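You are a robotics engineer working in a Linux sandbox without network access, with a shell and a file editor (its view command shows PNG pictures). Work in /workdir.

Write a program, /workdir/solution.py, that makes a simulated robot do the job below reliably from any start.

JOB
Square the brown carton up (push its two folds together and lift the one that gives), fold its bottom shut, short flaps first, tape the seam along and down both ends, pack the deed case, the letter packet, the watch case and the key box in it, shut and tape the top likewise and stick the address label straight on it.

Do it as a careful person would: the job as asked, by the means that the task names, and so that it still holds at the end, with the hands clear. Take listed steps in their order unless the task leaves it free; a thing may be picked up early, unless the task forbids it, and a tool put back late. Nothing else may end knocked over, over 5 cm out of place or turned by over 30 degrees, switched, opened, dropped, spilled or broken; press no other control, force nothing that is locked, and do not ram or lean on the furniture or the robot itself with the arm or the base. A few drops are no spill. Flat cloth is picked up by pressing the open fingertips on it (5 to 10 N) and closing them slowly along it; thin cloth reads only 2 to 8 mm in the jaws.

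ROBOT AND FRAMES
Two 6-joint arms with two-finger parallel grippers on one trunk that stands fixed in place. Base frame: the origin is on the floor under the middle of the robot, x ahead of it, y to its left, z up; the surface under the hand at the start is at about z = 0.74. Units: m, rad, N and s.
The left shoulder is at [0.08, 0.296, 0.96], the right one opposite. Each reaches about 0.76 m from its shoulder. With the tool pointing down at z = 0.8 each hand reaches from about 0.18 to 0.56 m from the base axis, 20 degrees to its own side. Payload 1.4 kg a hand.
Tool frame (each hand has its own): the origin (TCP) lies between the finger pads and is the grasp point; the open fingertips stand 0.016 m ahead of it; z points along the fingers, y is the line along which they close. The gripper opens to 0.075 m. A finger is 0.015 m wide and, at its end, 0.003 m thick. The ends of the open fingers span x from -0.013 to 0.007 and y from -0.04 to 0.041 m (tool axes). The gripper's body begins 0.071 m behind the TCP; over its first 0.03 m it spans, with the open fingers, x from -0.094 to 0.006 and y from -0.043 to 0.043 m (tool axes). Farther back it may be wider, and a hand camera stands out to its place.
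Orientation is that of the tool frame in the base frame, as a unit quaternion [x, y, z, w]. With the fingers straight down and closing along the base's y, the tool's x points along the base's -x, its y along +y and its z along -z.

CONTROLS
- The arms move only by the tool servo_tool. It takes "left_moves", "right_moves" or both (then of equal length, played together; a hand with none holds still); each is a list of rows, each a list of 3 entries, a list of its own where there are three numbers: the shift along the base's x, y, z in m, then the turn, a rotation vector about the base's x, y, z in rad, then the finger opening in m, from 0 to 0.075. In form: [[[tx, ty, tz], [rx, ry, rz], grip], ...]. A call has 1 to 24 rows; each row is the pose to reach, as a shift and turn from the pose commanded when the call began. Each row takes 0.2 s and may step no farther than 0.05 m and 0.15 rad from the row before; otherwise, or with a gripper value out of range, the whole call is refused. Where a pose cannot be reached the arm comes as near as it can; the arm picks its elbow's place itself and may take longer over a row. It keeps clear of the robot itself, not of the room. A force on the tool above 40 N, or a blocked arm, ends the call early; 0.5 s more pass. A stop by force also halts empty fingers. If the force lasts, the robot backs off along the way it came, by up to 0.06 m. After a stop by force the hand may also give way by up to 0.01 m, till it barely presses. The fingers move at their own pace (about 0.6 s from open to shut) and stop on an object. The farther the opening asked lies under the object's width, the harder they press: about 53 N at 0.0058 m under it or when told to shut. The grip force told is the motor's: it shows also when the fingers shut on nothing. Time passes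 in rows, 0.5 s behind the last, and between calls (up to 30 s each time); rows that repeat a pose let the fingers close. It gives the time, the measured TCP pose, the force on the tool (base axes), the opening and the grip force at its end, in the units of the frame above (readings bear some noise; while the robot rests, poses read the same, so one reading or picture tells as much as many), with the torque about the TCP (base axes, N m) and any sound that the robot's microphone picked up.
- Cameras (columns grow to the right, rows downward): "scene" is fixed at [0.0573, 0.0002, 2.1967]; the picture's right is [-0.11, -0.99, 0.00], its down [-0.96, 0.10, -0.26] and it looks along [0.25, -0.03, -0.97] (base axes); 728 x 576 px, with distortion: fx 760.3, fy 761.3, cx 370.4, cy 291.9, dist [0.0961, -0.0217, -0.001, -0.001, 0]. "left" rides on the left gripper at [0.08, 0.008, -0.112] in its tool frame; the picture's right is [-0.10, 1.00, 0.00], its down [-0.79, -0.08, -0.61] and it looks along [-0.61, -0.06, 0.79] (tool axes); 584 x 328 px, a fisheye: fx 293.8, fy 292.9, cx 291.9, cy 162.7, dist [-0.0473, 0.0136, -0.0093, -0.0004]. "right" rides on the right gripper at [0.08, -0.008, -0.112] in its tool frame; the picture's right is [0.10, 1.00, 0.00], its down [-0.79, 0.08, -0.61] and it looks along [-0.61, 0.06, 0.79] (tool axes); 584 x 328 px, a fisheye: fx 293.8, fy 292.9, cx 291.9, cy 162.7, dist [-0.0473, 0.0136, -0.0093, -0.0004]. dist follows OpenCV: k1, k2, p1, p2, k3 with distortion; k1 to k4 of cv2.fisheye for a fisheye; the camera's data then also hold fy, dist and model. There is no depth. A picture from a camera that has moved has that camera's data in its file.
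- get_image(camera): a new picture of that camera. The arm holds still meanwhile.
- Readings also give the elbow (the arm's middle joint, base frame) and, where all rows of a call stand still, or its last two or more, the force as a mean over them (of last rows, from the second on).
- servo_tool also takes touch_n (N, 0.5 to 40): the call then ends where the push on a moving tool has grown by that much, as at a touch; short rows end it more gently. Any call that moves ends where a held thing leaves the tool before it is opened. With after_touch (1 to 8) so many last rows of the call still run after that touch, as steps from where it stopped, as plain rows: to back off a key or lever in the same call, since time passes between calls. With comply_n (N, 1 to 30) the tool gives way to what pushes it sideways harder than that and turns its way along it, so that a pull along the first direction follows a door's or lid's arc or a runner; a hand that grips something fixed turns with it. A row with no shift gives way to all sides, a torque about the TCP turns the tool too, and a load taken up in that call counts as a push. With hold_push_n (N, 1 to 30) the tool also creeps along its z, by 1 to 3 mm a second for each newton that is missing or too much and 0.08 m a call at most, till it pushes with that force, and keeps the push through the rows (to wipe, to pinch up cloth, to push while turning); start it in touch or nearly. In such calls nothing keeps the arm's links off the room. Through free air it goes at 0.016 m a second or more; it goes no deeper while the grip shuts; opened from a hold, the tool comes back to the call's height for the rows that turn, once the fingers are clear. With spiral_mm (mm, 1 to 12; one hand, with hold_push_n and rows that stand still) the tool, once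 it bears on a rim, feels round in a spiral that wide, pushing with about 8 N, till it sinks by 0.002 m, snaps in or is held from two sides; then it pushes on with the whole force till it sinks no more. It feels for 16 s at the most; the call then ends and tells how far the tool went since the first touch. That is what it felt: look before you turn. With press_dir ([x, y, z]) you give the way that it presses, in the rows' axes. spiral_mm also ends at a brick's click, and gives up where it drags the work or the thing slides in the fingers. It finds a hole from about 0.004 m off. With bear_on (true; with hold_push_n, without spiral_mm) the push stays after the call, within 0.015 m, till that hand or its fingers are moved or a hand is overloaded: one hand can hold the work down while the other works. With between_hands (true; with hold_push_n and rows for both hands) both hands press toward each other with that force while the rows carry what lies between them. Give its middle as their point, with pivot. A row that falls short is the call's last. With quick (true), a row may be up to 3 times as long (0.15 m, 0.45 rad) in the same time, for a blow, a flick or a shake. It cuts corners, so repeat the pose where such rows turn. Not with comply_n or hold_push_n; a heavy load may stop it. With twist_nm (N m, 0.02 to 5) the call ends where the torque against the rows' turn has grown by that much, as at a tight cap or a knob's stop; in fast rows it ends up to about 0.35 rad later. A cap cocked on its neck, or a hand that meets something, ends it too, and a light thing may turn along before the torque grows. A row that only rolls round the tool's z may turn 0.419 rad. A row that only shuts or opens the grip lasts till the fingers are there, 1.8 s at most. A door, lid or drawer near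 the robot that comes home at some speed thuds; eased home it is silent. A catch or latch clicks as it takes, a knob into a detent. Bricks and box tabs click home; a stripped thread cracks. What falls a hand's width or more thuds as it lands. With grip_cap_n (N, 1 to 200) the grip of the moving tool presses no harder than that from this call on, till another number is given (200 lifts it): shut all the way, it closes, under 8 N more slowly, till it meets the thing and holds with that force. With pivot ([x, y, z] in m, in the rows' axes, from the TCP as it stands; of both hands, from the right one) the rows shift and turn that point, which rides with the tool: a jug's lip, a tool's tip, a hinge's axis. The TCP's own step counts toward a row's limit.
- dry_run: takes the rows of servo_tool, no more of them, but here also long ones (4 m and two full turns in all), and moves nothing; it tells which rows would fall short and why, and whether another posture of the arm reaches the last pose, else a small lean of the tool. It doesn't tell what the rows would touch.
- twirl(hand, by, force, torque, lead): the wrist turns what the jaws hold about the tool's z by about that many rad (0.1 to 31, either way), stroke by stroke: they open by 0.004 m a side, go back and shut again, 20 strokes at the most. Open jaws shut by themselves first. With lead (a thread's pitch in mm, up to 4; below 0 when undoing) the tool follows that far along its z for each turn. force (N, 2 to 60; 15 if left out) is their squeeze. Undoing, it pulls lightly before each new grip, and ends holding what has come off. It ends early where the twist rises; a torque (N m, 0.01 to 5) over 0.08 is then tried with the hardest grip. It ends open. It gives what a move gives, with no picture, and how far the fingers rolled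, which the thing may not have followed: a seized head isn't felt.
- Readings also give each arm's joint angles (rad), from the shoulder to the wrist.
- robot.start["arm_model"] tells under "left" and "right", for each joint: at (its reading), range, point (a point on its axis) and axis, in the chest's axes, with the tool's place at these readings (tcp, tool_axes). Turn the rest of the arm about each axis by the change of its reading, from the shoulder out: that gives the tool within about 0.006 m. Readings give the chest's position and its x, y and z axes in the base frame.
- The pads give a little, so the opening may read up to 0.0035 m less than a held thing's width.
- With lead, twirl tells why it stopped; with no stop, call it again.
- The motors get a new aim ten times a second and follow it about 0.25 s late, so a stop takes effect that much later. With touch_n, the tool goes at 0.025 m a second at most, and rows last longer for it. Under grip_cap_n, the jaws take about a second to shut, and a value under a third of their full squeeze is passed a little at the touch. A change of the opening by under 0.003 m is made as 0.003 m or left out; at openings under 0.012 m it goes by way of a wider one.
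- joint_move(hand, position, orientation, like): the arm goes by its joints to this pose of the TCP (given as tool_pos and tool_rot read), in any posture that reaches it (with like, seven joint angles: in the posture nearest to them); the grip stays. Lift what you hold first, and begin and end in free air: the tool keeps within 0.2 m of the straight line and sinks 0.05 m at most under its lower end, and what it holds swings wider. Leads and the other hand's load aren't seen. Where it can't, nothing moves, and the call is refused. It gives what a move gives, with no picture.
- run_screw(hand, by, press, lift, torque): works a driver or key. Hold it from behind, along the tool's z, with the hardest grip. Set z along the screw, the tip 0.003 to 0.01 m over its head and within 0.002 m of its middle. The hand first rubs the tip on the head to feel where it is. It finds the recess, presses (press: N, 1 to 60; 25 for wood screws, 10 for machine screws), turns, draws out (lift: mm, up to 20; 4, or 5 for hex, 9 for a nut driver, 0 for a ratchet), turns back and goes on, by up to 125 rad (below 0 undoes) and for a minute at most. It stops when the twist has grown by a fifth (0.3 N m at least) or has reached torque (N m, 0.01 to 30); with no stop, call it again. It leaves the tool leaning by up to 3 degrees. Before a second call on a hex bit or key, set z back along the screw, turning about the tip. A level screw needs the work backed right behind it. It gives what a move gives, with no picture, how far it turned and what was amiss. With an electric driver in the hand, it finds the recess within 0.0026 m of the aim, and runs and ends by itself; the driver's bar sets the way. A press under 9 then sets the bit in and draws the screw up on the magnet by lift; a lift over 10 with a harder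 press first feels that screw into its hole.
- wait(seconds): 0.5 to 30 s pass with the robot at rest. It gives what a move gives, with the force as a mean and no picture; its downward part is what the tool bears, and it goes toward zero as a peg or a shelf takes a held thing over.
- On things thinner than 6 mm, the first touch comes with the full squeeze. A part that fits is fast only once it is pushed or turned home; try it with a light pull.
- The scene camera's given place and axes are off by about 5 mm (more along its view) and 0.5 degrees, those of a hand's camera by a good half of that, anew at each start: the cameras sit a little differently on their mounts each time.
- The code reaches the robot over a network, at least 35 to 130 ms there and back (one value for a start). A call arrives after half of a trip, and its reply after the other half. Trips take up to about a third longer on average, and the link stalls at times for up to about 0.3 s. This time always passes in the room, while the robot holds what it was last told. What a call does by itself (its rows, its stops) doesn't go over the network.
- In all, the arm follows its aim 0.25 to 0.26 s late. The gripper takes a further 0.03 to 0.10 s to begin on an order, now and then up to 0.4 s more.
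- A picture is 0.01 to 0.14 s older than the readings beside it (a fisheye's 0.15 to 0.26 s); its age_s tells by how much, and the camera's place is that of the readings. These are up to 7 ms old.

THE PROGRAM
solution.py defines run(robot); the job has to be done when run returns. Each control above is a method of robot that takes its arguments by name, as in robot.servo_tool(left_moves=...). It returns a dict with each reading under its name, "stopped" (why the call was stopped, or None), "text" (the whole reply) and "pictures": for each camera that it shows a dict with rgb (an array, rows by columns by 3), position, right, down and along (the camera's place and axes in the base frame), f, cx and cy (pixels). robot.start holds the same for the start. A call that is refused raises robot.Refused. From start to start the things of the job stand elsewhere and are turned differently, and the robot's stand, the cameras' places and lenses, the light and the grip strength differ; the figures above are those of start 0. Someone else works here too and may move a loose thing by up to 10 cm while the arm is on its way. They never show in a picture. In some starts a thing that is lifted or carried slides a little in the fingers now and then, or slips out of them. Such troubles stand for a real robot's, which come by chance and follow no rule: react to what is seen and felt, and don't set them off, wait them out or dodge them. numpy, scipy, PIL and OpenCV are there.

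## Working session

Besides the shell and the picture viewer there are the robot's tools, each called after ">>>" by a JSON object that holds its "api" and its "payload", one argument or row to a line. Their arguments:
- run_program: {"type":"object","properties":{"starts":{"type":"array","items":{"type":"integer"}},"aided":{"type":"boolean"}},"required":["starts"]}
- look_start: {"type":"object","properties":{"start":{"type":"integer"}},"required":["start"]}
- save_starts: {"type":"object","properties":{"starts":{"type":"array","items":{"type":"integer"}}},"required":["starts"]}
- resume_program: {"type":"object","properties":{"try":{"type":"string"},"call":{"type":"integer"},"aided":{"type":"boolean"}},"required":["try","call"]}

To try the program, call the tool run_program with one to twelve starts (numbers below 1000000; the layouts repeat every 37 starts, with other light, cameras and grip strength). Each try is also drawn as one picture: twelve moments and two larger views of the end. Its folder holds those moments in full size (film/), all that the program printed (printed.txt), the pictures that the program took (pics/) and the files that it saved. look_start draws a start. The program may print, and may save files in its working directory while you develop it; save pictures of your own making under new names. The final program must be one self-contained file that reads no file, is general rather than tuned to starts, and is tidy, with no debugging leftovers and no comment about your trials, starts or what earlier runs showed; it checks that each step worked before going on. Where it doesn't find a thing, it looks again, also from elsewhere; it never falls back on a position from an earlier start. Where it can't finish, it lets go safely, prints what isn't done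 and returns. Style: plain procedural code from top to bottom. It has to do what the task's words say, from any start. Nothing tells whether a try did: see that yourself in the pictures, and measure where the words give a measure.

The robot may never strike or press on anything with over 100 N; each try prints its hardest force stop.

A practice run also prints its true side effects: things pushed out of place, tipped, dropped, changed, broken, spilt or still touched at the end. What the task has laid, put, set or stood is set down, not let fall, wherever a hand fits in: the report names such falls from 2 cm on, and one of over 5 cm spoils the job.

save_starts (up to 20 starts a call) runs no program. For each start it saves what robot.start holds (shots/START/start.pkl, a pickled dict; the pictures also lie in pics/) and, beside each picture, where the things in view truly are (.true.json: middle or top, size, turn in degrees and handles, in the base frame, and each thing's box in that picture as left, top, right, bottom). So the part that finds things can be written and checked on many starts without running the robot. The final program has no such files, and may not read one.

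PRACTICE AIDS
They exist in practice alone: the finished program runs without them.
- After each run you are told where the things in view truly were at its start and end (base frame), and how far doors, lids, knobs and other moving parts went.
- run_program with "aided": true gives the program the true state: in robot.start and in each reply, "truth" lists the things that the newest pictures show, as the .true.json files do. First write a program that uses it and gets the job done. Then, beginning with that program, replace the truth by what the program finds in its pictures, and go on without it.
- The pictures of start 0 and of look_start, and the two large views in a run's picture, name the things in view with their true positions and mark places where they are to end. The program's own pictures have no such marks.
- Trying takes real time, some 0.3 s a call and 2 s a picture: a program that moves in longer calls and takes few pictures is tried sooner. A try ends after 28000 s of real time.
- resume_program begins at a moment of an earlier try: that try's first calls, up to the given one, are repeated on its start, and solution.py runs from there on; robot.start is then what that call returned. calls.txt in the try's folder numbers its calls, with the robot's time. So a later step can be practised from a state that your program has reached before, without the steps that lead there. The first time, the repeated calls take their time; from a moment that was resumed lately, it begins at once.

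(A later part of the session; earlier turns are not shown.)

```bash
cd /workdir; cat dev/src/g_tape.py dev/src/j_run.py
```

```text
# ---------------------------------------------------------------- the tape gun
# Its axes as it lies on the table: x from the handle to the nose, z up; the origin is under its middle.

ROLLER = np.array([0.142, -0.049, 0.034])
RING = np.array([(0.033 + 0.034 * np.cos(a), 0.009 + 0.034 * np.sin(a), 0.057) for a in np.arange(36) * np.pi / 18])
GUN_BALLS = np.array([(x, -0.017, 0.029, 0.019) for x in (-0.14, -0.11, -0.08)]
                     + [(0.033 + 0.03 * np.cos(a), 0.007 + 0.03 * np.sin(a), 0.031, 0.03) for a in np.arange(6) * 1.047]
                     + [(0.095, -0.03, 0.031, 0.028), (0.128, -0.036, 0.031, 0.028)])


def gun_grip(flipped, slant, along):
    """The tool's pose on the handle, in the gun's axes."""
    return np.array([along, -0.017, 0.029]), rot([0, -slant, 0]) @ yawed(np.pi * flipped) @ DOWN


TAPING_GRIP = (1, 0.2, -0.038)
CARRYING_GRIPS = [gun_grip(0, slant, 0.035 * slant - 0.065) for slant in (0.4, 0.2, 0)]


def on_gun(place, axes, grip, push=(0, 0, 0)):
    return place + axes @ grip[0], axes @ grip[1], np.asarray(push, float)


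def at_gun(spot, grip, above=0.0):
    return on_gun(placed(above * Z, spot), yawed(spot[2]), grip)


def carry_gun(grip):
    """Tells the right arm what it holds."""
    def seen(points):
        return (points - grip[0]) @ grip[1]

    STATE["gun's grip"] = grip
    ARM["right"].update({"weight": [(seen(np.array([0.022, 0.004, 0.032])), -4.5 * Z)], "point": seen(ROLLER),
                         "held balls": np.column_stack([seen(GUN_BALLS[:, :3]), GUN_BALLS[:, 3]])})


def gun_poses(spot, grip):
    """From where the hand's camera sees the lying gun, down to the grip."""
    pose = at_gun(spot, grip)
    return [shifted(pose, 0.12 * Z + 0.035 * (pose[1] + yawed(spot[2])) @ X), shifted(pose, 0.07 * Z), pose]


def take_gun(grip):
    """Picks the gun up."""
    set_opening(["right"], 0.06)
    travel({"right": gun_poses(spot_of("gun"), grip)[0]})
    expect("right", "gun")
    poses = gun_poses(spot_of("gun"), grip)
    move({"right": poses[1:]}, 0.02)
    set_opening(["right"], 0)
    if abs(opening_of("right") - 0.021) > 0.005:
        raise Trouble("the gun's handle is not between the fingers")
    STATE["gun's last spot"] = THINGS.pop("gun")["spot"]
    STATE.setdefault("gun's home", STATE["gun's last spot"])
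    carry_gun(grip)
    move({"right": [shifted(poses[2], 0.1 * Z)]}, 0.02)


def put_gun(spot):
    grip = STATE["gun's grip"]
    travel({"right": at_gun(spot, grip, 0.1)})
    move({"right": [at_gun(spot, grip, 0.012)]}, 0.02)
    move({"right": [at_gun(spot, grip)]}, 0.004)
    carry_nothing("right")
    play({"right": [at_gun(spot, grip)]})
    set_opening(["right"], 0.06)
    move({"right": [at_gun(spot, grip, 0.1)]})
    note_gun(spot)


def grip_as_seen():
    """How the gun truly lies in the grip for taping, by the dark ring on its roll."""
    pause()
    _, slant, along = TAPING_GRIP
    view, tool = look("right"), true_pose("right")

    def model(numbers):
        place, axes = gun_grip(1, *numbers[:2])
        return [(camera_pose(view), tool[0] + (RING + numbers[2] * Y - place) @ axes @ tool[1].T)]

    red, _, light = cv2.split(view["colour"])
    ring = (cv2.morphologyEx(light, cv2.MORPH_BLACKHAT, np.ones((7, 7))) > 0.45) & (cv2.blur(red, (9, 9)) > 0.4)
    rays = view["rays"][ring & near(view, view["rays"], model([slant, along, 0])[0][1].mean(0), 0.055)]
    if len(rays) < 200:
        raise Trouble("the gun's roll does not show in the hand")
    numbers, misses, _ = fit_outlines([(view, rays)], model, [slant, along, 0], [0.2, 0.02, 0.005], (30, 16, 8, 4, 2))
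    STATE["fit"] = numbers, (abs(misses[0]) < 2.5).mean(), len(rays)
    if (abs(misses[0]) < 2.5).mean() < 0.5 or abs(numbers[0] - slant) > 0.15:
        raise Trouble("the gun lies askew in the hand")
    return gun_grip(1, *numbers[:2])


def rolling(rim, grip, along, above, lean, push=(0, 0, 0), across=0.0):
    """The tool pose that has the roller's middle at a place over the seam, the handle leaning to the left."""
    axes = rim[1] @ rot([-lean, 0, 0]) @ np.column_stack([-Z, -Y, -X])
    return on_gun(rim[0] + rim[1] @ [across, along, above] - axes @ ROLLER, axes, grip, rim[1] @ push)


def strip_poses(top, grip):
    """The gun's poses for a strip: up the right end wall, over the edge, to the seam's middle and to its end."""
    places = [(-0.17, -0.045, 0, 0 * Y), (-0.135, -0.052, 0, 0 * Y), (-0.135, -0.052, 0, 3 * Y), (-0.135, -0.052, 0, 5.5 * Y),
              (-0.135, -0.012, 0, 5.5 * Y), (-0.135, -0.008, 0, 3 * Y), (-0.137, 0.004, 0, 0 * Y), (-0.135, 0.026, 0.1, 0 * Z),
              (-0.103, 0.026, 0.1, 0 * Z), (-0.103, 0.012, 0.1, -2 * Z), (-0.103, 0.012, 0.1, Y - 9 * Z),
              (-0.012, 0.012, 0.1, Y - 9 * Z), (0.105, 0.012, 0.1, Y - 9 * Z), (0.105, 0.03, 0.1, 0 * Z), (0.0, 0.06, 0, 0 * Z)]
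    return [rolling(top, grip, *place) for place in places]


def lay_strip(top, grip):
    """Lays a strip up the right end wall and along the seam, the left hand holding the flaps down till the tape does."""
    poses = strip_poses(top, grip)
    STATE["tape heard"] = False
    move({"right": poses[:1], "left": [astride_seam(top, -28 * Z)]}, 0.006)
    for stretch in (slice(1, 4), slice(3, 5)):
        move({"right": poses[stretch]}, 0.006)
        lag = lag_of("right")
        if abs(lag) > 0.025:
            move({"right": poses[1::-1]}, 0.01)
            raise Trouble("the roller has not met the end wall")
        poses = [shifted(pose, -lag * top[1] @ Y, pose[2]) for pose in poses]
    move({"right": poses[5:11]}, 0.006)
    if lag_of("right") < -0.015 or not STATE["tape heard"]:
        move({"right": [poses[7], shifted(poses[7], 0.03 * Z - 0.09 * Y)]}, 0.01)
        raise Trouble("the tape has not come over the edge")
    move({"right": poses[11:12]}, 0.006)
    move({"left": [astride_seam(top, 0 * Z, 0.015), astride_seam(top, 0 * Z, 0.04, 0.1)]}, 0.015)
    STATE["seam held"] = False
    park(["left"])
    move({"right": poses[12:13]}, 0.006)
    move({"right": poses[13:]}, 0.015)


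def gun_room(spot, grip, ignore=("gun",)):
    return room("right", gun_poses(spot, grip), 0.06, ignore)


def lay_gun_down():
    """Puts the gun back where it was taken from, if it is in the hand."""
    if ARM["right"]["weight"]:
        put_gun(STATE["gun's last spot"])


def move_gun(end, free=HANDS):
    for _ in range(3):
        lay_gun_down()
        locate("gun", free)
        if apart(spot_of("gun"), end) < 0.025:
            return
        take_gun(max(CARRYING_GRIPS, key=lambda grip: min(0.025, gun_room(spot_of("gun"), grip), gun_room(end, grip))))
        put_gun(end)
    raise Trouble("the gun does not lie where it was put")


def hold_seam(height):
    locate_carton(tube(height))
    top = top_of(height)
    set_opening(["left"], 0.05)
    travel({"left": astride_seam(top, 0 * Z, 0.04, 0.1)})
    expect_carton()
    move({"left": [astride_seam(top, 0 * Z, 0.01), astride_seam(top, -10 * Z)]}, 0.01)
    STATE["seam held"] = True


def tape_once(height):
    """Lays one strip, puts the gun down and looks whether the strip is on the seam and on the end wall."""
    if STATE["seam held"]:
        play({"left": [astride_seam(top_of(height), STATE["holding push"])]})
    lay_gun_down()
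    if not STATE["seam held"]:
        hold_seam(height)
    locate_carton(tube(height), free=["right"])
    top, grip = top_of(height), gun_grip(*TAPING_GRIP)
    locate("gun", ["right"])
    if gun_room(spot_of("gun"), grip) < 0.005:
        move_gun(STATE["gun's stand"], ["right"])
    take_gun(grip)
    travel({"right": shifted(strip_poses(top, grip)[0], -0.015 * Y)})
    grip = grip_as_seen()
    carry_gun(grip)
    lay_strip(top, grip)
    put_gun(STATE["gun's last spot"])
    locate_carton(tube(height))
    if not tape_on_end(0, height - 0.025) or share_of(look("scene"), "tape", *top_of(height), (0.008, 0.09)) < 0.6:
        raise Trouble("the tape does not lie as it should")


def tape_seam(height):
    """A strip begins low on one end wall and runs along the seam; the carton is turned about for a second one."""
    STATE["seam held"] = True
    persist(tape_once, height, free=["right"])
    persist(turn_to, STATE["work spot"] + np.pi * Z, height)
    persist(tape_once, height, free=["right"])


# ---------------------------------------------------------------- the job

def area(spot, x, y):
    """A low box on the table, between two x and two y about a spot."""
    return box_round(np.array([x, y, (0, 0.06)]).T, spot)


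def plan_work():
    """Chooses where the carton is opened and where it is to stand, and the room that is kept free for that."""
    start, edge = spot_of("carton"), STATE["table edges"][0, 0]
    STATE["turning x"] = min([0.455] + [0.25 + box_gap(np.array([[0.4, 0, TABLE]]), 0, thing["boxes"][0])
                                        for name, thing in THINGS.items() if name == "poster"])
    for y in np.arange(np.clip(start[1], 0, 0.1), -0.11, -0.01):
        flat = np.array([np.clip(start[0], 0.42, STATE["turning x"] - 0.005), y, 0])
        balls = arm_balls("left", folds_held(flat, 0, np.pi / 2)["left"], 0), (placed(FLAT, flat), 0.02)
        if min(box_gap(*some, box) for some in balls for box in THINGS["feeder"]["boxes"]) > 0.025:
            break
    for x, y in ((0.405, 0), (0.395, -0.015), (0.385, -0.03)):
        work = np.array([np.clip(edge + 0.09, x, 0.43 + y), y, 0])
        if min(box_gap(placed(tube(0.1), work), 0, box) for box in THINGS["feeder"]["boxes"]) > 0.04:
            break
    kept = [box_round(FLAT, spot) for spot in np.linspace(start, flat, 4)[1:]]
    kept += [area(flat, (-0.12, 0.1), (-0.39, 0.17)), area(work, (-0.14, 0.19), (-0.2, 0.2))]
    STATE.update({"opening spot": flat, "work spot": work, "kept free": kept})


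def gun_stand(movable):
    """Where the gun is best laid, turned so that it can be taken in the grip for taping, if some goods can be moved."""
    grip = max(CARRYING_GRIPS, key=lambda grip: min(0.025, gun_room(spot_of("gun"), grip)))
    loose = ["gun", "carton", *movable]

    def score(spot):
        free = min(within_table(placed(ROLL.mean(0), spot)) - 0.025, within_table(placed(ROLLER, spot)) + 0.01,
                   clearance("gun", spot, STATE["kept free"] + boxes_but("gun", *movable)) + 0.01)
        if free < 0:
            return free - 1
        free = min(0.022, free, gun_room(spot, grip, loose), gun_room(spot, gun_grip(*TAPING_GRIP), loose))
        inside = min(0.15, within_table(placed(ROLL.mean(0), spot)))
        return free + 0.15 * inside - 0.012 * any(in_guns_way(name, spot) for name in movable)

    turns = np.r_[0.4:1.9:0.15, -2.4:-1.3:0.15]
    return max(np.array(list(itertools.product(np.arange(0.25, 0.56, 0.025), np.arange(-0.36, -0.7, -0.025), turns))), key=score)


def gun_areas(spot):
    """The room that the lying gun and the hand on it need."""
    return [area(spot, (-0.02, 0.155), (-0.065, 0.065)), area(spot, (-0.155, 0), (-0.06, 0.03))]


def in_guns_way(name, spot):
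    return clearance(name, spot_of(name), gun_areas(spot)) < 0.012


def make_room():
    """Moves the gun, and those goods that are in the way or would be behind the carton, to the sides."""
    plan_work()
    stand = STATE["gun's stand"] = gun_stand(GOODS)
    waiting = [name for name in GOODS if clearance(name, spot_of(name), STATE["kept free"] + gun_areas(stand)) < 0.012
               or spot_of(name)[0] > 0.4 + 0.6 * abs(spot_of(name)[1])]
    for name in waiting * 2:
        if name in waiting and persist(put_aside, name):
            waiting.remove(name)
    if any(in_guns_way(name, stand) for name in waiting):
        STATE["gun's stand"] = gun_stand([])
    persist(move_gun, STATE["gun's stand"])


def return_gun():
    """Puts the gun back where it lay at first; the carton is slid aside if it stands in the way."""
    home, start, body = STATE["gun's home"], spot_of("carton"), tube(BOTH_ENDS_SHUT)
    centres, radii = balls_of("gun", home)

    def score(spot):
        feeder = min(box_gap(placed(body * [1, t, 0.3], spot), 0, box) for t in (0.5, 1) for box in THINGS["feeder"]["boxes"])
        return min(0.03, box_gap(centres, radii, box_round(body, spot)) - 0.025, feeder) - 0.02 * apart(spot, start)

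    spots = [start] + [np.array([x, y, start[2]]) for x in (STATE["work spot"][0], max(0.36, STATE["table edges"][0, 0] + 0.09))
                       for y in np.arange(start[1], 0.24, 0.02)]
    persist(turn_to, max(spots, key=score), BOTH_ENDS_SHUT)
    park()
    persist(move_gun, home)
    park()


def look_round():
    persist(survey)
    persist(calibrate, tries=3)
    persist(survey)


def give_up():
    """Sets down what the hands hold and takes them out of the way, as far as that can be done."""
    for step in (lambda: withdraw(HANDS), lay_goods_down, lay_gun_down, park):
        try:
            step()
        except (Trouble, STATE["robot"].Refused) as trouble:
            print("While letting go: %s." % trouble)


def run(robot):
    begin(robot)
    steps = [("find the things", look_round),
             ("make room", make_room),
             ("square the carton up", square_up),
             ("fold the bottom shut", lambda: shut(ONE_END_SHUT)),
             ("tape the bottom", lambda: tape_seam(ONE_END_SHUT)),
             ("turn the carton over", turn_over),
             ("pack the goods", pack),
             ("fold the top shut", shut_top),
             ("tape the top", lambda: tape_seam(BOTH_ENDS_SHUT)),
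             ("stick the label on", stick_label),
             ("put the tape gun back", return_gun)]
    for done, (_, step) in enumerate(steps):
        try:
            step()
        except (Trouble, robot.Refused) as trouble:
            give_up()
            print("Stopped because %s. Not done: %s." % (trouble, ", ".join(name for name, _ in steps[done:])))
            return
    print("The carton is packed, taped and labelled.")
```

```bash
cd /workdir; cat dev/src/h_goods.py dev/src/i_label.py; cat dev/dv.py dev/w.sh dev/solo.sh dev/lg.sh
```

```text
# ---------------------------------------------------------------- handling the goods
# A grip is (turned about, tilt along the thing, shift along it, twist, lean across it).
# The thing turns and leans to suit the jaws as they shut.

# Where the goods go: how far from the seam, how far to the left at least (the right short flap swings deep
# into the carton), and how high over the table.
BERTHS = {"deed case": (0.036, 0.029, 0.008), "letter packet": (-0.03, -0.006, 0.008),
          "watch case": (-0.03, -0.001, 0.032), "key box": (0.036, -0.001, 0.044)}


def on_good(name, spot, grip, above=0.0):
    """The tool's pose on one of the goods."""
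    turn, tilt, shift, twist, lean = grip
    point = placed((size_of(name)[2] - 0.017 + 0.012 * abs(lean) + above) * Z, spot) + yawed(spot[2] + turn) @ X * shift
    return tip_pose(point, yawed(spot[2] + turn + twist) @ rot(lean * X) @ rot(-tilt * Y) @ DOWN)


def plain(grip, lean=0.0):
    return (*grip[:3], 0.0, lean)


def opening_for(name, grip):
    return min(OPEN, size_of(name)[1] + 0.02 + 0.03 * abs(grip[3]) + 0.02 * abs(grip[4]))


def balls_of(name, spot):
    """Centres and radii of balls that fill a loose thing at a spot."""
    if name == "gun":
        return placed(GUN_BALLS[:, :3], spot), GUN_BALLS[:, 3]
    length, width, height = size_of(name)
    thin = min(width, height)
    points = [(x * (length - thin), y * (width - thin), thin / 2) for x in np.linspace(-0.5, 0.5, 4) for y in (-0.5, 0.5)]
    return placed(np.array(points), spot), np.full(8, thin / 2)


def carry_good(hand, name, grip):
    """Tells the arm what it holds."""
    pose, (centres, radii) = on_good(name, np.zeros(3), plain(grip)), balls_of(name, np.zeros(3))
    ARM[hand]["held balls"] = np.column_stack([(centres - pose[0]) @ pose[1], radii])
    ARM[hand]["good"] = name, THINGS.pop(name)["spot"], grip


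def packing_poses(hand, name, carton, grip):
    """From beside the open carton over its flaps and down to a good's place in it."""
    s, turn, (across, _, floor) = SIDE[hand], wrap(carton[2], np.pi), BERTHS[name]

    def at(x, y, above, lean):
        place = placed(np.array([x, y + s * (grip[2] - 0.022), 0]), [*carton[:2], turn])
        return on_good(name, [*place[:2], turn - s * np.pi / 2 - grip[0]], plain(grip, s * lean), above)

    lean, beside = 0.12 * np.sign(across), s * (0.2 + size_of(name)[0] / 2)
    return [at(0, beside + s * 0.04, 0.1, 0), at(0, beside, 0.205, 0.3), at(0, -0.006, 0.205, 0.3), at(across / 3, -0.006, 0.13, 0.1),
            at(across, -0.003, floor + 0.04, lean), at(across, 0, floor + 0.003, lean)]


def picking_poses(name, spot, grip):
    """From where the hand's camera sees one of the goods whole, down to the grip."""
    place, axes, _ = pose = on_good(name, spot, grip)
    return [shifted(pose, axes @ [0.03, 0, -0.08] + 0.025 * Z), shifted(pose, 0.03 * (Z - axes @ Z)), pose]


def take_good(hand, name, grip):
    park([other_hand(hand)])
    set_opening([hand], OPEN)
    travel({hand: picking_poses(name, spot_of(name), grip)[0]})
    expect(hand, name)
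    poses, width = picking_poses(name, spot_of(name), grip), size_of(name)[1]
    move({hand: poses[1:2]}, 0.02, jaws={hand: opening_for(name, grip)})
    move({hand: poses[2:]}, 0.015)
    set_opening([hand], 0, grip_cap_n=20)
    if abs(opening_of(hand) - width) > 0.005:
        raise Trouble("the %s is not between the fingers" % name)
    carry_good(hand, name, grip)
    move({hand: poses[1:2]}, 0.02)


def put_good(hand, name, poses, play_in_jaws=0.01):
    """Takes one of the goods down through some poses, lets go and comes back up."""
    move({hand: poses[:-1]}, 0.015)
    move({hand: poses[-1:]}, 0.008)
    set_opening([hand], min(OPEN, size_of(name)[1] + play_in_jaws), grip_cap_n=200)
    carry_nothing(hand)
    move({hand: poses[::-1]}, 0.015)


def put_on_table(hand, name, spot, grip):
    poses = [shifted(pose, 0.001 * Z) for pose in picking_poses(name, spot, grip)[1:]]
    travel({hand: poses[0]}, 0.7)
    put_good(hand, name, poses, 0.012 + 0.05 * abs(grip[4]))
    note(name, spot, standing(size_of(name)))


def lay_goods_down():
    """Puts goods that are in the hands back where they were taken from."""
    for hand in HANDS:
        if ARM[hand]["good"]:
            put_on_table(hand, *ARM[hand]["good"])


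def picking_room(name, spot, hand, grip):
    """How well a grip suits: the room that it leaves, less something for being askew."""
    poses = picking_poses(name, spot, grip)
    if joints_for(hand, shifted(poses[-1], 0.015 * yawed(heading_of(hand, spot)) @ X)) is None:
        return -1.0
    free = room(hand, poses, opening_for(name, grip), [name])
    return min(0.02, free) - np.abs(grip) @ [0, 0.003, 0.02, 0.015, 0.012]


def packing_choice(name, spot, skews=(0, 0.2, -0.2)):
    """The room, the hand and the grip of the best way from a spot into the carton."""
    choices = [(hand, (turn, 0.2, s * max(0, BERTHS[name][1] + 0.022 * s), twist, lean))
               for hand, s in SIDE.items() for turn, twist, lean in itertools.product((0, np.pi), skews, skews)]
    return max((picking_room(name, spot, *choice), *choice) for choice in choices)


def clearance(name, spot, boxes):
    return min(box_gap(*balls_of(name, spot), box) for box in boxes)


def boxes_but(*names):
    return [box for name, thing in THINGS.items() if name not in names for box in thing["boxes"]]


def free_spots(name):
    """Spots, nearest first, where one of the goods would be out of the way and in reach for packing."""
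    start, boxes = spot_of(name), boxes_but(name) + STATE["kept free"] + gun_areas(STATE["gun's stand"])
    spots = np.array(list(itertools.product(np.arange(0.24, 0.58, 0.025), np.arange(-0.75, 0.76, 0.025),
                                            start[2] + np.arange(-4, 5) * np.pi / 8)))
    spots = sorted(spots[within_table(spots) > 0.04], key=lambda spot: apart(spot, start))
    for gap, spot in itertools.product((0.03, 0.016), spots):
        if (within_table(balls_of(name, spot)[0]).min() > 0.015 and clearance(name, spot, boxes) > gap
                and packing_choice(name, spot, [0])[0] > gap / 2):
            yield spot


def lies_flat(name):
    return size_of(name)[2] == GOODS[name][0][2]


def draw_near(name):
    """Draws one of the goods toward the nearer arm and turns it to point that way. Tells whether there was a way."""
    spot = spot_of(name)
    hand = HANDS[int(spot[1] < 0)]
    heading = heading_of(hand, spot)
    off = wrap(spot[2] - heading, np.pi)
    spot[2], point = heading + off, size_of(name)[2] * Z
    strokes = itertools.product((0.1, 0.06, 0.03, 0.015), (1, 0.7, 0.4, 0), (0, 0.5, -0.5, 1, -1))
    for length, share, aside in sorted(strokes, key=lambda stroke: -stroke[0] * np.cos(stroke[2]) - 0.07 * stroke[1] * abs(off)):
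        end = spot - length * yawed(heading + aside) @ X - share * off * Z
        if clearance(name, end, boxes_but(name)) < 0.012:
            continue
        for tilt, roll in itertools.product((0.2, 0.45, 0.6, GRIPPY), [0] if share else [0, 1.3, -1.3, 1.9, -1.9]):
            way = dragging(hand, spot, end, point, tilt, roll)
            if room(hand, way, 0.015, [name]) > 0.005:
                park([other_hand(hand)])
                drag({hand: way}, 0 if roll else 0.015)
                return True
    return False


def best_grips(name):
    """The best ways (room, hand, grip) to take one of the goods where it is."""
    shift = 0.5 * size_of(name)[0] - 0.02
    grips = itertools.product((0, np.pi), (-0.25, 0, 0.2, 0.45, 0.7, 0.85, 1.0), (0, shift, -shift),
                              (0, 0.2, -0.2, 0.4, -0.4), (0, 0.25, -0.25))
    choices = sorted((picking_room(name, spot_of(name), hand, grip), hand, grip) for grip in grips for hand in HANDS)[::-1]
    return [choice for choice in choices[:20] if choice[0] > choices[0][0] - 0.004]


def put_aside(name, least_room=0.005):
    """Carries one of the goods to a free spot and leaves it lying flat there. Tells whether there was a way."""
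    lay_goods_down()
    for strokes in range(4):
        locate(name)
        choices = best_grips(name)
        if choices[0][0] > 0.007 or strokes == 3 or not draw_near(name):
            break
    for end in free_spots(name) if choices[0][0] > least_room else []:
        for (_, hand, grip), lean in itertools.product(choices, [0] if lies_flat(name) else [0.8, -0.8]):
            if picking_room(name, end, hand, plain(grip, lean)) > 0.008 - 0.01 * abs(lean):
                take_good(hand, name, grip)
                put_on_table(hand, name, end, plain(grip, lean))
                STATE["size", name] = GOODS[name][0]
                return True
    return False


def in_carton(name):
    """Whether one of the goods shows through the carton's opening."""
    return share_of(look("scene"), GOODS[name][1], *top_of(ONE_END_SHUT), (0.075, 0.115)) > 0.004


def pack_one(name):
    lay_goods_down()
    if name not in THINGS:
        park()
        if in_carton(name):
            return
    locate(name)
    if (packing_choice(name, spot_of(name))[0] < 0.005 or not lies_flat(name)) and put_aside(name, -0.012):
        locate(name)
    locate_carton(tube(ONE_END_SHUT))
    freedom, hand, grip = packing_choice(name, spot_of(name))
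    if freedom < -0.005 or not lies_flat(name):
        raise Trouble("the %s cannot be taken as it lies" % name)
    take_good(hand, name, grip)
    poses = packing_poses(hand, name, spot_of("carton"), grip)
    travel({hand: poses[0]}, 0.7)
    expect_carton()
    move({hand: poses[1:3]})
    put_good(hand, name, poses[2:])


def pack():
    STATE["kept free"] = []
    for name in BERTHS:
        persist(pack_one, name, tries=6)


# ---------------------------------------------------------------- the label

def on_label(spot, height, grip, back=0.0, dip=0.0):
    """The tool's pose round the label's free end; grip is (swung to the side, tilted down, side of the camera)."""
    swing, tilt, side = grip
    axes = yawed(spot[2] + swing) @ rot([0, tilt + dip, 0]) @ axes_from(X, side * Y)
    point = placed(np.array([0.016 - LABEL[0] / 2, -0.022 * np.sin(swing), height]), spot)
    return tip_pose(point - back * axes[:, 2], axes)


def label_spot(carton):
    """Where the label belongs: lengthwise on the far long flap."""
    turn = wrap(carton[2], np.pi)
    return np.array([*placed(0.036 * X, [*carton[:2], turn])[:2], turn - np.pi / 2])


def label_poses(grip, carton):
    """The left hand's poses at the feeder and over the carton."""
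    feeder, height = spot_of("feeder"), FEEDER[2] + 0.004
    taking = [on_label(feeder, height + up, grip, back, dip)
              for up, back, dip in ((0, 0.05, 0), (0, 0, 0), (0.008, 0, 0), (0.03, 0, -0.1), (0.06, 0, -0.2), (0.12, 0, -0.25))]
    laying = [on_label(label_spot(carton), BOTH_ENDS_SHUT + up, grip, 0, -0.05) for up in (0.08, 0.008, 0.013)]
    return taking, laying


def pressing(along, force=0.0, above=0.0):
    """The right fingertips side by side on the label."""
    middle, axes = top_of(BOTH_ENDS_SHUT)
    return tip_pose(middle + axes @ [0.036, along, above + 0.002], axes @ axes_from(0.6 * Y - 0.8 * Z, -Y), -force * Z)


def label_choice():
    """The left hand's grip on the label, and the carton's spot, that leave most room."""
    def score(choice):
        taking, laying = label_poses(*choice)
        return min(0.02, room("left", taking + laying, 0.03, ["feeder", "carton"])) - 0.005 * choice[1][2]

    grips = [(swing, tilt, side) for tilt in (0.4, 0.5) for swing in (0, 0.4, -0.4) for side in (-1, 1)]
    return max(itertools.product(grips, [STATE["work spot"] + turn * Z for turn in (0, 0.7)]), key=score)


def label_in_hand():
    pause()
    view, tool = look("left"), true_pose("left")
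    return mask_of(view, "white")[near(view, view["rays"], tool[0] + tool[1] @ [0, 0, 0.05], 0.03)].mean() > 0.03


def take_label(grip):
    locate("feeder")
    eyes = [placed(np.array([back, 0, 0.22]), spot_of("feeder")) for back in (-0.17, -0.22, -0.27, -0.12)]
    set_opening(["left"], OPEN)
    if look_from("left", eyes, placed(FEEDER * Z - 0.02 * X, spot_of("feeder"))):
        expect("left", "feeder")
    taking, laying = label_poses(grip, spot_of("carton"))
    set_opening(["left"], 0.03)
    travel({"left": taking[0]})
    move({"left": taking[1:2]}, 0.01)
    set_opening(["left"], 0)
    move({"left": taking[2:]}, 0.005)
    travel({"left": laying[0]}, 0.6)
    if not label_in_hand():
        raise Trouble("the label is not between the fingers")


def stick_label():
    grip, stand = label_choice()
    persist(turn_to, stand + round(spot_of("carton")[2] / np.pi) * np.pi * Z, BOTH_ENDS_SHUT)
    persist(take_label, grip)
    locate_carton(tube(BOTH_ENDS_SHUT), free=["right"])
    _, laying = label_poses(grip, spot_of("carton"))
    set_opening(["right"], 0.045)
    travel({"right": pressing(-0.1, 0, 0.06)})
    move({"left": laying[:2]}, 0.005)
    move({"right": [pressing(-0.03, 0, 0.01)]}, 0.015)
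    move({"right": [pressing(-0.03), pressing(-0.03, 6)]}, 0.004)
    move({"left": laying[2:]}, 0.002, jaws={"left": 0.01})
    back = -unit(laying[2][1] @ Z * [1, 1, 0])
    move({"left": [shifted(laying[2], 0.03 * back)]}, 0.004)
    move({"left": [shifted(laying[2], 0.06 * back + 0.06 * Z)]})
    park(["left"])
    move({"right": [pressing(along, force, above) for along in (-0.03, -0.01, 0.01, 0.03, 0.048, -0.048)
                    for force, above in ((0, 0.006), (0, 0), (6, 0), (12, 0), (12, 0), (0, 0), (0, 0.006))]}, 0.01)
    move({"right": [pressing(-0.1, 0, 0.08)]})
    park()
    locate_carton(tube(BOTH_ENDS_SHUT))
    middle, axes = top_of(BOTH_ENDS_SHUT)
    if share_of(look("scene"), "white", middle + 0.036 * axes @ X, axes, (0.025, 0.04)) < 0.6:
        raise Trouble("the label does not lie on the carton")
"""dev harness: builds the program from src/, adds logging, checkpoints and truth"""
import glob,os,pickle,sys,types,copy
import numpy as np
np.set_printoptions(precision=3,suppress=True,linewidth=170)
def source(): return ''.join(open(f).read() for f in sorted(glob.glob('/workdir/dev/src/*.py')))
J=types.ModuleType('job'); open('/tmp/job.py','w').write(source()); exec(compile(source(),'/tmp/job.py','exec'),J.__dict__)
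STOPLEN=[110]; TR={}; LOG=[]; VIEWS=[]
def fake(): return type(getattr(J.STATE['robot'],'robot',J.STATE['robot'])).__name__=='Fake'
class Spy:
    def __init__(s,r): s.robot=r; s.start=r.start; s.Refused=r.Refused
    def servo_tool(s,**k):
        r=s.robot.servo_tool(**k)
        if r['stopped']: print('   STOP t%.0f'%r['time_s'],r['stopped'][11:].split('(the read')[0].split(';')[0].replace('the force on the tool passed its limit at',''),where()[-36:],*['%s %s F%s<-%s'%(h[0]+'*'*(h+'_moves' in k),((r[h+'_tool_pos']-J.ARM[h]['sent'][0])*1000).round(),r[h+'_force'],J.STATE['reply'][h+'_force']) for h in J.HANDS])
        for l in r['text'].split('\n'):
            if 'heard: rip' in l: continue
            if 'stops so far' not in l and not l.startswith(('time_s','left_','right_','chest','left joints','right joints','stopped')): print('   NOTE t%.0f'%r['time_s'],l[:170])
< truncated lines 326-328 >
...robot.joint_move(**k)
    def get_image(s,camera):
        r=s.robot.get_image(camera=camera)
        for t in r.get('truth') or []: TR[t['name']]=t
        s.last=r; return r
_play=J.play
def play(paths,jaws=(),**k):
    worst={}
    for h,P in paths.items():
        o=J.other_hand(h)
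        for i,p in enumerate(P):
            op=paths[o][min(i,len(paths[o])-1)] if o in paths else J.ARM[o]['aim']
            names=['table','plate']+[n for n,t in J.THINGS.items() for b in t['boxes']]+['arm','ik']
            g=np.r_[J.gaps(h,p,J.arm_balls(o,op,J.ARM[o]['opening'])),min(J.reach_margin(h,p),.01)]; g[0]+=.006; g[-2]+=.005
            for n,d in zip(names,g):
                if n not in QUIET and d<worst.get((h[0],n),(-.002,))[0]: worst[h[0],n]=(round(float(d),3),i,len(P))
    if worst: print('   WARN',worst,where())
    if not fake() and any(n=='plate' and v[0]<-.012 or n=='ik' and v[0]<-.1 for (h,n),v in worst.items()): raise RuntimeError('plate or ik')
    _play(paths,jaws,**k); return True
QUIET={'carton'}
J.play=play
_look=J.look
def look(c):
    v=_look(c); VIEWS.append(v); v['rgb']=J.STATE['robot'].last['pictures'][c]['rgb']; v['lens']={k:x for k,x in J.STATE['robot'].last['pictures'][c].items() if k!='rgb'}
    v['truth']=J.STATE['robot'].last.get('truth'); v['arm']=copy.deepcopy(J.ARM); v['t']=J.STATE['reply']['time_s']; return v
J.look=look
def start(robot,name=None):
    spy=Spy(robot)
    if 'left_tool_pos' not in spy.start: spy.start=robot.wait(seconds=.5)
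    J.begin(spy)
    if name:
        a,b,c,t=pickle.load(open('/workdir/dev/ck/%s.pkl'%name,'rb')); J.STATE.update(a); [J.ARM[h].update(b[h]) for h in b]; J.THINGS.update(c); TR.update(t)
        if fake(): robot.cmd={h:J.ARM[h]['sent'] for h in J.HANDS}; J.STATE['reply']=robot.out()
def state(): return {k:v for k,v in J.STATE.items() if k not in('robot','reply') and k[0]!='rays'}
def mark(name):
    if fake(): return
    J.pause()
    pickle.dump((state(),J.ARM,J.THINGS,TR),open('/workdir/dev/ck/%s.pkl'%name,'wb'))
    open('/workdir/dev/ck/%s.txt'%name,'w').write('%s %.1f'%(os.getcwd(),J.STATE['reply']['time_s']))
def finish():
    if fake(): return
    pickle.dump(([{k:x for k,x in v.items() if k not in('rays','colour')} for v in VIEWS],LOG,state(),J.ARM,J.THINGS),open('views.pkl','wb'))
def st(h,tag=''):
    if fake(): return
    p,R=J.true_pose(h); a=J.ARM[h]['aim']; r=J.STATE['reply']
    print(tag,h[0],'t%.0f'%r['time_s'],p,'err',((p-a[0])*1000).round(1),np.degrees(J.rotvec(R@a[1].T)).round(1),'F',r[h+'_force'],'w',r[h+'_gripper_width'])
def carton(tag='',cam='scene'):
    J.look(cam); out=[]
    for t in J.STATE['robot'].last.get('truth') or []:
        n=t['name']
        if n=='brown carton': out.append('C %s yaw %s tilt %s'%(t['centre'],t['yaw'],t['tilt']))
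        elif n=='brown carton inside': out.append('I %s'%t['top'])
        elif n.startswith('brown carton') and 'now' in t and abs(t['now'])>=1 and 'back wall' not in n: out.append(''.join(w[:2] for w in n.split()[2:4])+' %.0f'%t['now'])
    print(tag,'' if fake() else ' | '.join(sorted(out)))
def load(run):
    """offline: views of a run, with the program's state as at its end"""
    d=sorted(glob.glob('/workdir/runs/*'),key=os.path.getmtime)[-1] if run=='last' else glob.glob('/workdir/runs/%s*'%run)[0]
    V,L,a,b,c=pickle.load(open(d+'/views.pkl','rb'))
    for k in [k for k in J.STATE if k[0]=='rays']: del J.STATE[k]
    J.STATE.update(a); J.ARM.update(b); J.THINGS.clear(); J.THINGS.update(c)
    for v in V:
        if v['camera']!='scene': J.STATE['reply']={v['camera']+'_joint angles':np.insert(v['joints'],2,0)}
        v.update(J.view_of(v['camera'],dict(v['lens'],rgb=v['rgb'])))
    return V,L
def pixels(v,P):
    import cam
    c=dict(v['lens']); p,R=J.camera_pose(v); c['position']=p; c['right'],c['down'],c['along']=R.T; c['dist']=np.array(c['dist']); c['rgb']=v['rgb']
    return c if P is None else cam.project(c,P)
def from_truth(s):
    from layouts import truth
    T=dict(TR) if s is None else {**truth(s),**TR}
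    for n,(size,_) in J.GOODS.items():
      if n in T: J.note(n,[*T[n]['centre'][:2],np.radians(T[n]['yaw'])],J.standing(size))
    t=T['address label']; a=np.radians(t['yaw']+90); J.note('feeder',[t['centre'][0]+.026*np.cos(a),t['centre'][1]+.026*np.sin(a),a],J.standing(J.FEEDER))
    if 'red tape gun' not in T: return
    t=T['red tape gun']; J.note('gun',[*t['centre'][:2],np.radians(t['yaw'])],J.standing([.11,.11,.06])+[.033,.007,0],J.standing([.13,.022,.045])+[-.088,-.017,0],J.standing([.07,.05,.06])+[.12,-.037,0])
X,Y,Z=np.eye(3); rad=np.radians; deg=np.degrees

def walls(t=''):
    J.look('scene'); r=J.STATE['reply']
    if fake(): return
    new={x['name'][13:]:x for x in J.STATE['robot'].last.get('truth') or [] if x['name'].startswith('brown carton ')}
    a=[180-x['now'] if n=='back wall' else x['now'] for n,x in new.items() if n.endswith('wall') and 'now' in x]
    print(t,'t%.0f'%r['time_s'],r['left_force'],r['right_force'],'a',a[:1],*['%s%s'%(h[0],new[h+' wall']['centre']) for h in ('left','right','back') if h+' wall' in new][:2],
      *['%s%s %.0f'%(h[0],e[0],new['%s %s flap'%(h,e)]['now']) for e in('bottom','top') for h in('left','right','front','back') if abs(new.get('%s %s flap'%(h,e),{'now':0})['now'])>=1])
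    return a[0] if a else None

def true_rim(look=True):
    if look: J.look('scene')
    l,r=(np.array(TR['brown carton %s wall'%h]['centre']) for h in J.HANDS); d=l-r
    yaw=np.arctan2(-d[0],d[1]); c=(l+r)/2+[0,0,.051]-np.array(GAUGE)
    J.note('carton',[c[0],c[1],yaw],J.standing([.17,.26,c[2]-.74+.08]))
    return c,J.yawed(yaw)
GAUGE=[.007,.004,0]

def gun_spot():
    t=TR['red tape gun']; return np.array([t['centre'][0]-GAUGE[0],t['centre'][1]-GAUGE[1],rad(t['yaw'])])
def gun(tag='',cams=('scene',)):
    for c in cams:
        J.look(c)
        if fake(): return
        for t in J.STATE['robot'].last.get('truth') or []:
            if 'tape' in t['name'] or 'gun' in t['name']: print(tag,c,{k:v for k,v in t.items() if k not in('box',)})
def P(*a,**k): assert J.play(*a,**k)
def M(*a,**k): J.move(*a,**k)
R,L='right','left'

def roller(tag,rim):
    if fake(): return
    p,A=J.true_pose(R); r=(p+A@J.ARM[R]['point']-rim[0])@rim[1]; a=J.ARM[R]['aim']; w=(a[0]+a[1]@J.ARM[R]['point']-rim[0])@rim[1]; rp=J.STATE['reply']
    print(tag,'t%.0f'%rp['time_s'],'roller',(r*1000).round(0),'err',((r-w)*1000).round(1),'rot',deg(J.rotvec(A@a[1].T)).round(1),'F',rp['right_force'],rp['right_ft_torque'])

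_loc=J.find_carton
def find_carton(*a,**k):
    if fake(): return np.pi/2
    r=_loc(*a,**k); T={t['name']:t for t in J.STATE['robot'].last.get('truth') or []}; i=T.get('brown carton inside'); f=J.STATE.get('fit')
    print('  carton t%.0f'%J.STATE['reply']['time_s'],r and round(deg(r)),J.THINGS['carton']['spot'],f and '%.2f'%f[0],f and f[1]*1000,'true',i and (i['top'],i['yaw']),
      *['%s%s %.0f'%(h[0],e[0],T['brown carton %s %s flap'%(h,e)]['now']) for e in('bottom','top') for h in('left','right','front','back') if abs(T.get('brown carton %s %s flap'%(h,e),{'now':0})['now'])>=1])
    return r
J.find_carton=find_carton
def pick_gun(g,s=None):
    J.carry_nothing(R); s=J.STATE['gun spot'] if s is None else s; J.ARM[R]['opening']=.06; J.THINGS.pop('gun',None)
    J.travel({R:J.at_gun(s,g,.1)}); M({R:[J.at_gun(s,g)]},.02); J.set_opening([R],0); J.carry_gun(g); M({R:[J.at_gun(s,g,.15)]},.02); J.STATE['gun spot']=s
def drop_gun(g):
    s=J.STATE['gun spot']; J.travel({R:J.at_gun(s,g,.1)}); M({R:[J.at_gun(s,g,.01)]},.02); M({R:[J.at_gun(s,g,0)]},.004); J.carry_nothing(R); P({R:[J.ARM[R]['aim']]}); J.set_opening([R],.06); M({R:[J.at_gun(s,g,.12)]})
    J.note('gun',s,J.standing([.11,.11,.06])+[.033,.007,0],J.standing([.13,.022,.045])+[-.088,-.017,0],J.standing([.07,.05,.06])+[.12,-.037,0])

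def where():
    import traceback
    return ' '.join('%s:%d'%(f.name,f.lineno) for f in traceback.extract_stack() if f.filename.endswith(('job.py','solution.py')) and f.name not in('move','play','persist','<lambda>'))[-60:]

_find=J.find
def find(name,views):
    if fake(): return True
    r=_find(name,views); t={t['name']:t for t in J.STATE['robot'].last.get('truth') or []}.get({'gun':'red tape gun','feeder':'address label'}.get(name,name))
    s=J.THINGS[name]['spot'] if r else None
    print('  find',name,views[0]['camera'],s,'%.2f'%J.STATE['fit'] if r else '','err',r and t and (((s[:2]-t['centre'][:2])*1000).round(),round(deg(J.wrap(s[2]-rad(t['yaw']),np.pi/2)))))
    return r
J.find=find
_op=J.opening_of
def opening_of(h):
    if not fake(): return _op(h)
    f=sys._getframe(1)
    return f.f_locals.get('width',.021 if 'gun' in f.f_code.co_name else .003) if J.ARM.get(h) and J.ARM[h]['opening']==0 else _op(h)
J.opening_of=opening_of
def label(tag,cams=('right',)):
    for c in cams:
        J.look(c)
    if not fake(): print(tag,J.STATE['reply']['left_force'],J.STATE['reply']['left_gripper_width'],[{k:v for k,v in t.items() if k not in('box','name','size')} for t in J.STATE['robot'].last.get('truth') or [] if 'address' in t['name']])

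STEPS=[('look_round',J.look_round),('make_room',J.make_room),('square_up',J.square_up),('bottom',lambda:J.shut(J.ONE_END_SHUT)),('tape1',lambda:J.tape_seam(J.ONE_END_SHUT)),
 ('turn_over',J.turn_over),('pack',J.pack),('top',J.shut_top),('tape2',lambda:J.tape_seam(J.BOTH_ENDS_SHUT)),('label',J.stick_label),('return_gun',J.return_gun)]
def wrapper(name):
    def deco(f):
        old=getattr(J,name); setattr(J,name,lambda *a,**k:f(old,*a,**k))
    return deco
def now(): return 't%.0f'%J.STATE['reply']['time_s']
@wrapper('look')
def _(old,c): return {'camera':c} if fake() and J.THINGS else old(c)
@wrapper('find_lying_carton')
def _(old,v):
    if fake() and 'rays' not in v:
        if J.STATE.pop('dragged',0): J.note('carton',J.STATE['opening spot'],J.FLAT)
        return .035
    r=old(v); t=TR.get('brown carton')
    if not fake(): print('  lying',now(),r,J.spot_of('carton'),'true',t and (t['centre'],t['yaw']))
    return r
@wrapper('drag')
def _(old,ways,*a):
    J.STATE['dragged']=len(ways)==2
    old(ways,*a)
@wrapper('share_of')
def _(old,v,colour,*a):
    if fake(): return 1
    r=old(v,colour,*a); print('  share',v['camera'],colour,'%.2f'%r); return r
@wrapper('grip_as_seen')
def _(old):
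    if fake(): return J.gun_grip(*J.TAPING_GRIP)
    try: return old()
    finally: print('  grip',J.STATE['fit'])
@wrapper('put_aside')
def _(old,n,*k):
    a=J.spot_of(n) if n in J.THINGS else None; r=old(n,*k); fake() and r or print('  aside',n,a,r and J.spot_of(n)); return r
@wrapper('persist')
def _(old,step,*a,**k):
    def loud(*a):
        try: return step(*a)
        except J.Trouble as e:
            import traceback
            print('  !!',now(),step.__name__,str(e)[:150],' '.join('%s:%d'%(f.name,f.lineno) for f in traceback.extract_tb(e.__traceback__) if f.filename.endswith('job.py') and f.name not in('move','play'))); raise
    return old(loud,*a,**dict(k,tries=1) if fake() else k)
@wrapper('label_in_hand')
def _(old): return fake() or old()
def quiet(fn,thing):
    @wrapper(fn)
    def _(old,*a):
        n=thing(*a); QUIET.add(n)
        try: return old(*a)
        finally: QUIET.discard(n)
quiet('take_good',lambda h,n,g:n); quiet('take_gun',lambda g:'gun'); quiet('take_label',lambda g:'feeder')

TRACE=[]
@wrapper('play')
def _(old,paths,*a,**k):
    try: return old(paths,*a,**k)
    finally:
        if TRACE and not fake():
            w=where().split()[-2:]
            for c in TRACE[1:]: J.look(c)
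            walls('   > '+' '.join(w)+' '+' '.join('%s%s w%.3f'%(h[0],((J.true_pose(h)[0]-J.ARM[h]['aim'][0])*1000).round().astype(int),_op(h)) for h in paths))
def session(robot,ck,body):
    """runs body with the log in a file; prints the troubles only"""
    import contextlib,io,traceback
    start(robot,ck); tag=os.path.basename(os.getcwd()).replace('start',''); J.STATE['tag']=tag; buf=open('log.txt','w') if not fake() else sys.stdout
    with contextlib.redirect_stdout(buf):
        try: body(); print('# END',now())
        except Exception as e: print('FAILED',now(),repr(e)[:200],' '.join('%s:%d'%(f.name,f.lineno) for f in traceback.extract_tb(e.__traceback__)[1:] if f.name not in('_','loud','persist','<lambda>'))); carton('end')
        finally: finish()
    if fake(): return
    buf.close(); print(''.join([l[:160].rstrip()+'\n' for l in open('log.txt') if l.startswith(('  !!','FAILED','# END'))][-6:]))
def steps(first,last):
    names=[n for n,_ in STEPS]
    for name,step in STEPS[names.index(first):names.index(last)+1]:
        print('#',name,now()); step(); mark('%s_%s'%(J.STATE['tag'],name))
@wrapper('feel_table')
def _(old,poses):
    if fake(): return
    QUIET.add('table'); t=TRACE[:]; TRACE.clear(); old(poses); TRACE.extend(t); QUIET.discard('table'); print('  felt',*['%s %.1f'%(h[0],J.ARM[h]['felt']*1000) for h in poses])
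@wrapper('mount_by_fingers')
def _(old,v):
    r=old(v); print('  mount',(r*1000).round(1)); return r
@wrapper('push_flap')
def _(old,h,*a):
    r=old(h,*a); fake() or print("  flap",h,"%.1f N"%r); return r
@wrapper('lag_of')
def _(old,h):
    if fake(): return 0
    if J.ARM[h]['weight']: print('  wall lag %.1f'%(old(h)*1000),J.STATE['reply']['right_force'],J.STATE['reply']['left_force'])
    return old(h)
@wrapper('take_good')
def _(old,h,n,g):
    print('  take',n,h[0],J.spot_of(n),np.array(g),'room %.3f'%J.picking_room(n,J.spot_of(n),h,g),'' if J.lies_flat(n) else J.size_of(n)) if not fake() or J.picking_room(n,J.spot_of(n),h,g)<.008 else 0
    return old(h,n,g)
@wrapper('dragging')
def _(old,h,a,b,p,*k): J.STATE['stroke']=(b-a,k); return old(h,a,b,p,*k)
@wrapper('draw_near')
def _(old,n):
    a=J.spot_of(n); QUIET.add(n); r=old(n); QUIET.discard(n); print('  draw',n,a,r and J.STATE['stroke'])
    if r and fake(): J.note(n,a+J.STATE['stroke'][0],J.THINGS[n]['body'])
    return r
@wrapper('fingertip_way')
def _(old,h,f,half,st):
    if sys._getframe(2).f_code.co_name!='score' and st[0]<.8: print('  slick',h,st)
    return old(h,f,half,st)
#!/bin/bash
# w.sh FIRST LAST [CK] [extra python]
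ck=None; [ -n "$3" ] && ck="'$3'"
cat > /workdir/solution.py <<E
import sys; sys.path.insert(0,'/workdir/dev')
from dv import *
def body():
    ${4:-pass}
    steps('$1','$2')
def run(robot): session(robot,$ck,body)
E
[ -n "$3" ] && python /workdir/dev/ck.py $3
exit 0
#!/bin/bash
cd /workdir; cat dev/src/*.py | grep -v '^ *STATE\["fit"\] = ' > solution.py; python -m pyflakes solution.py 2>/dev/null; python -c "import ast;ast.parse(open('solution.py').read())"; wc -l solution.py
#!/bin/bash
# lg.sh RUN [from-pattern] : a run's log, shortened
for f in /workdir/runs/$1*/log.txt; do echo "== $(basename $(dirname $f))"; sed -n "/${2:-.}/,\$p" $f | sed 's/fold_short_flaps/fsf/g;s/fold_long_flaps/flf/g;s/shut:[0-9]* //;s/, / /g;s/  */ /g;s/ 0\./ ./g;s/\[0\./[./g;s/-0\./-./g' | cut -c1-${3:-200}; done
```

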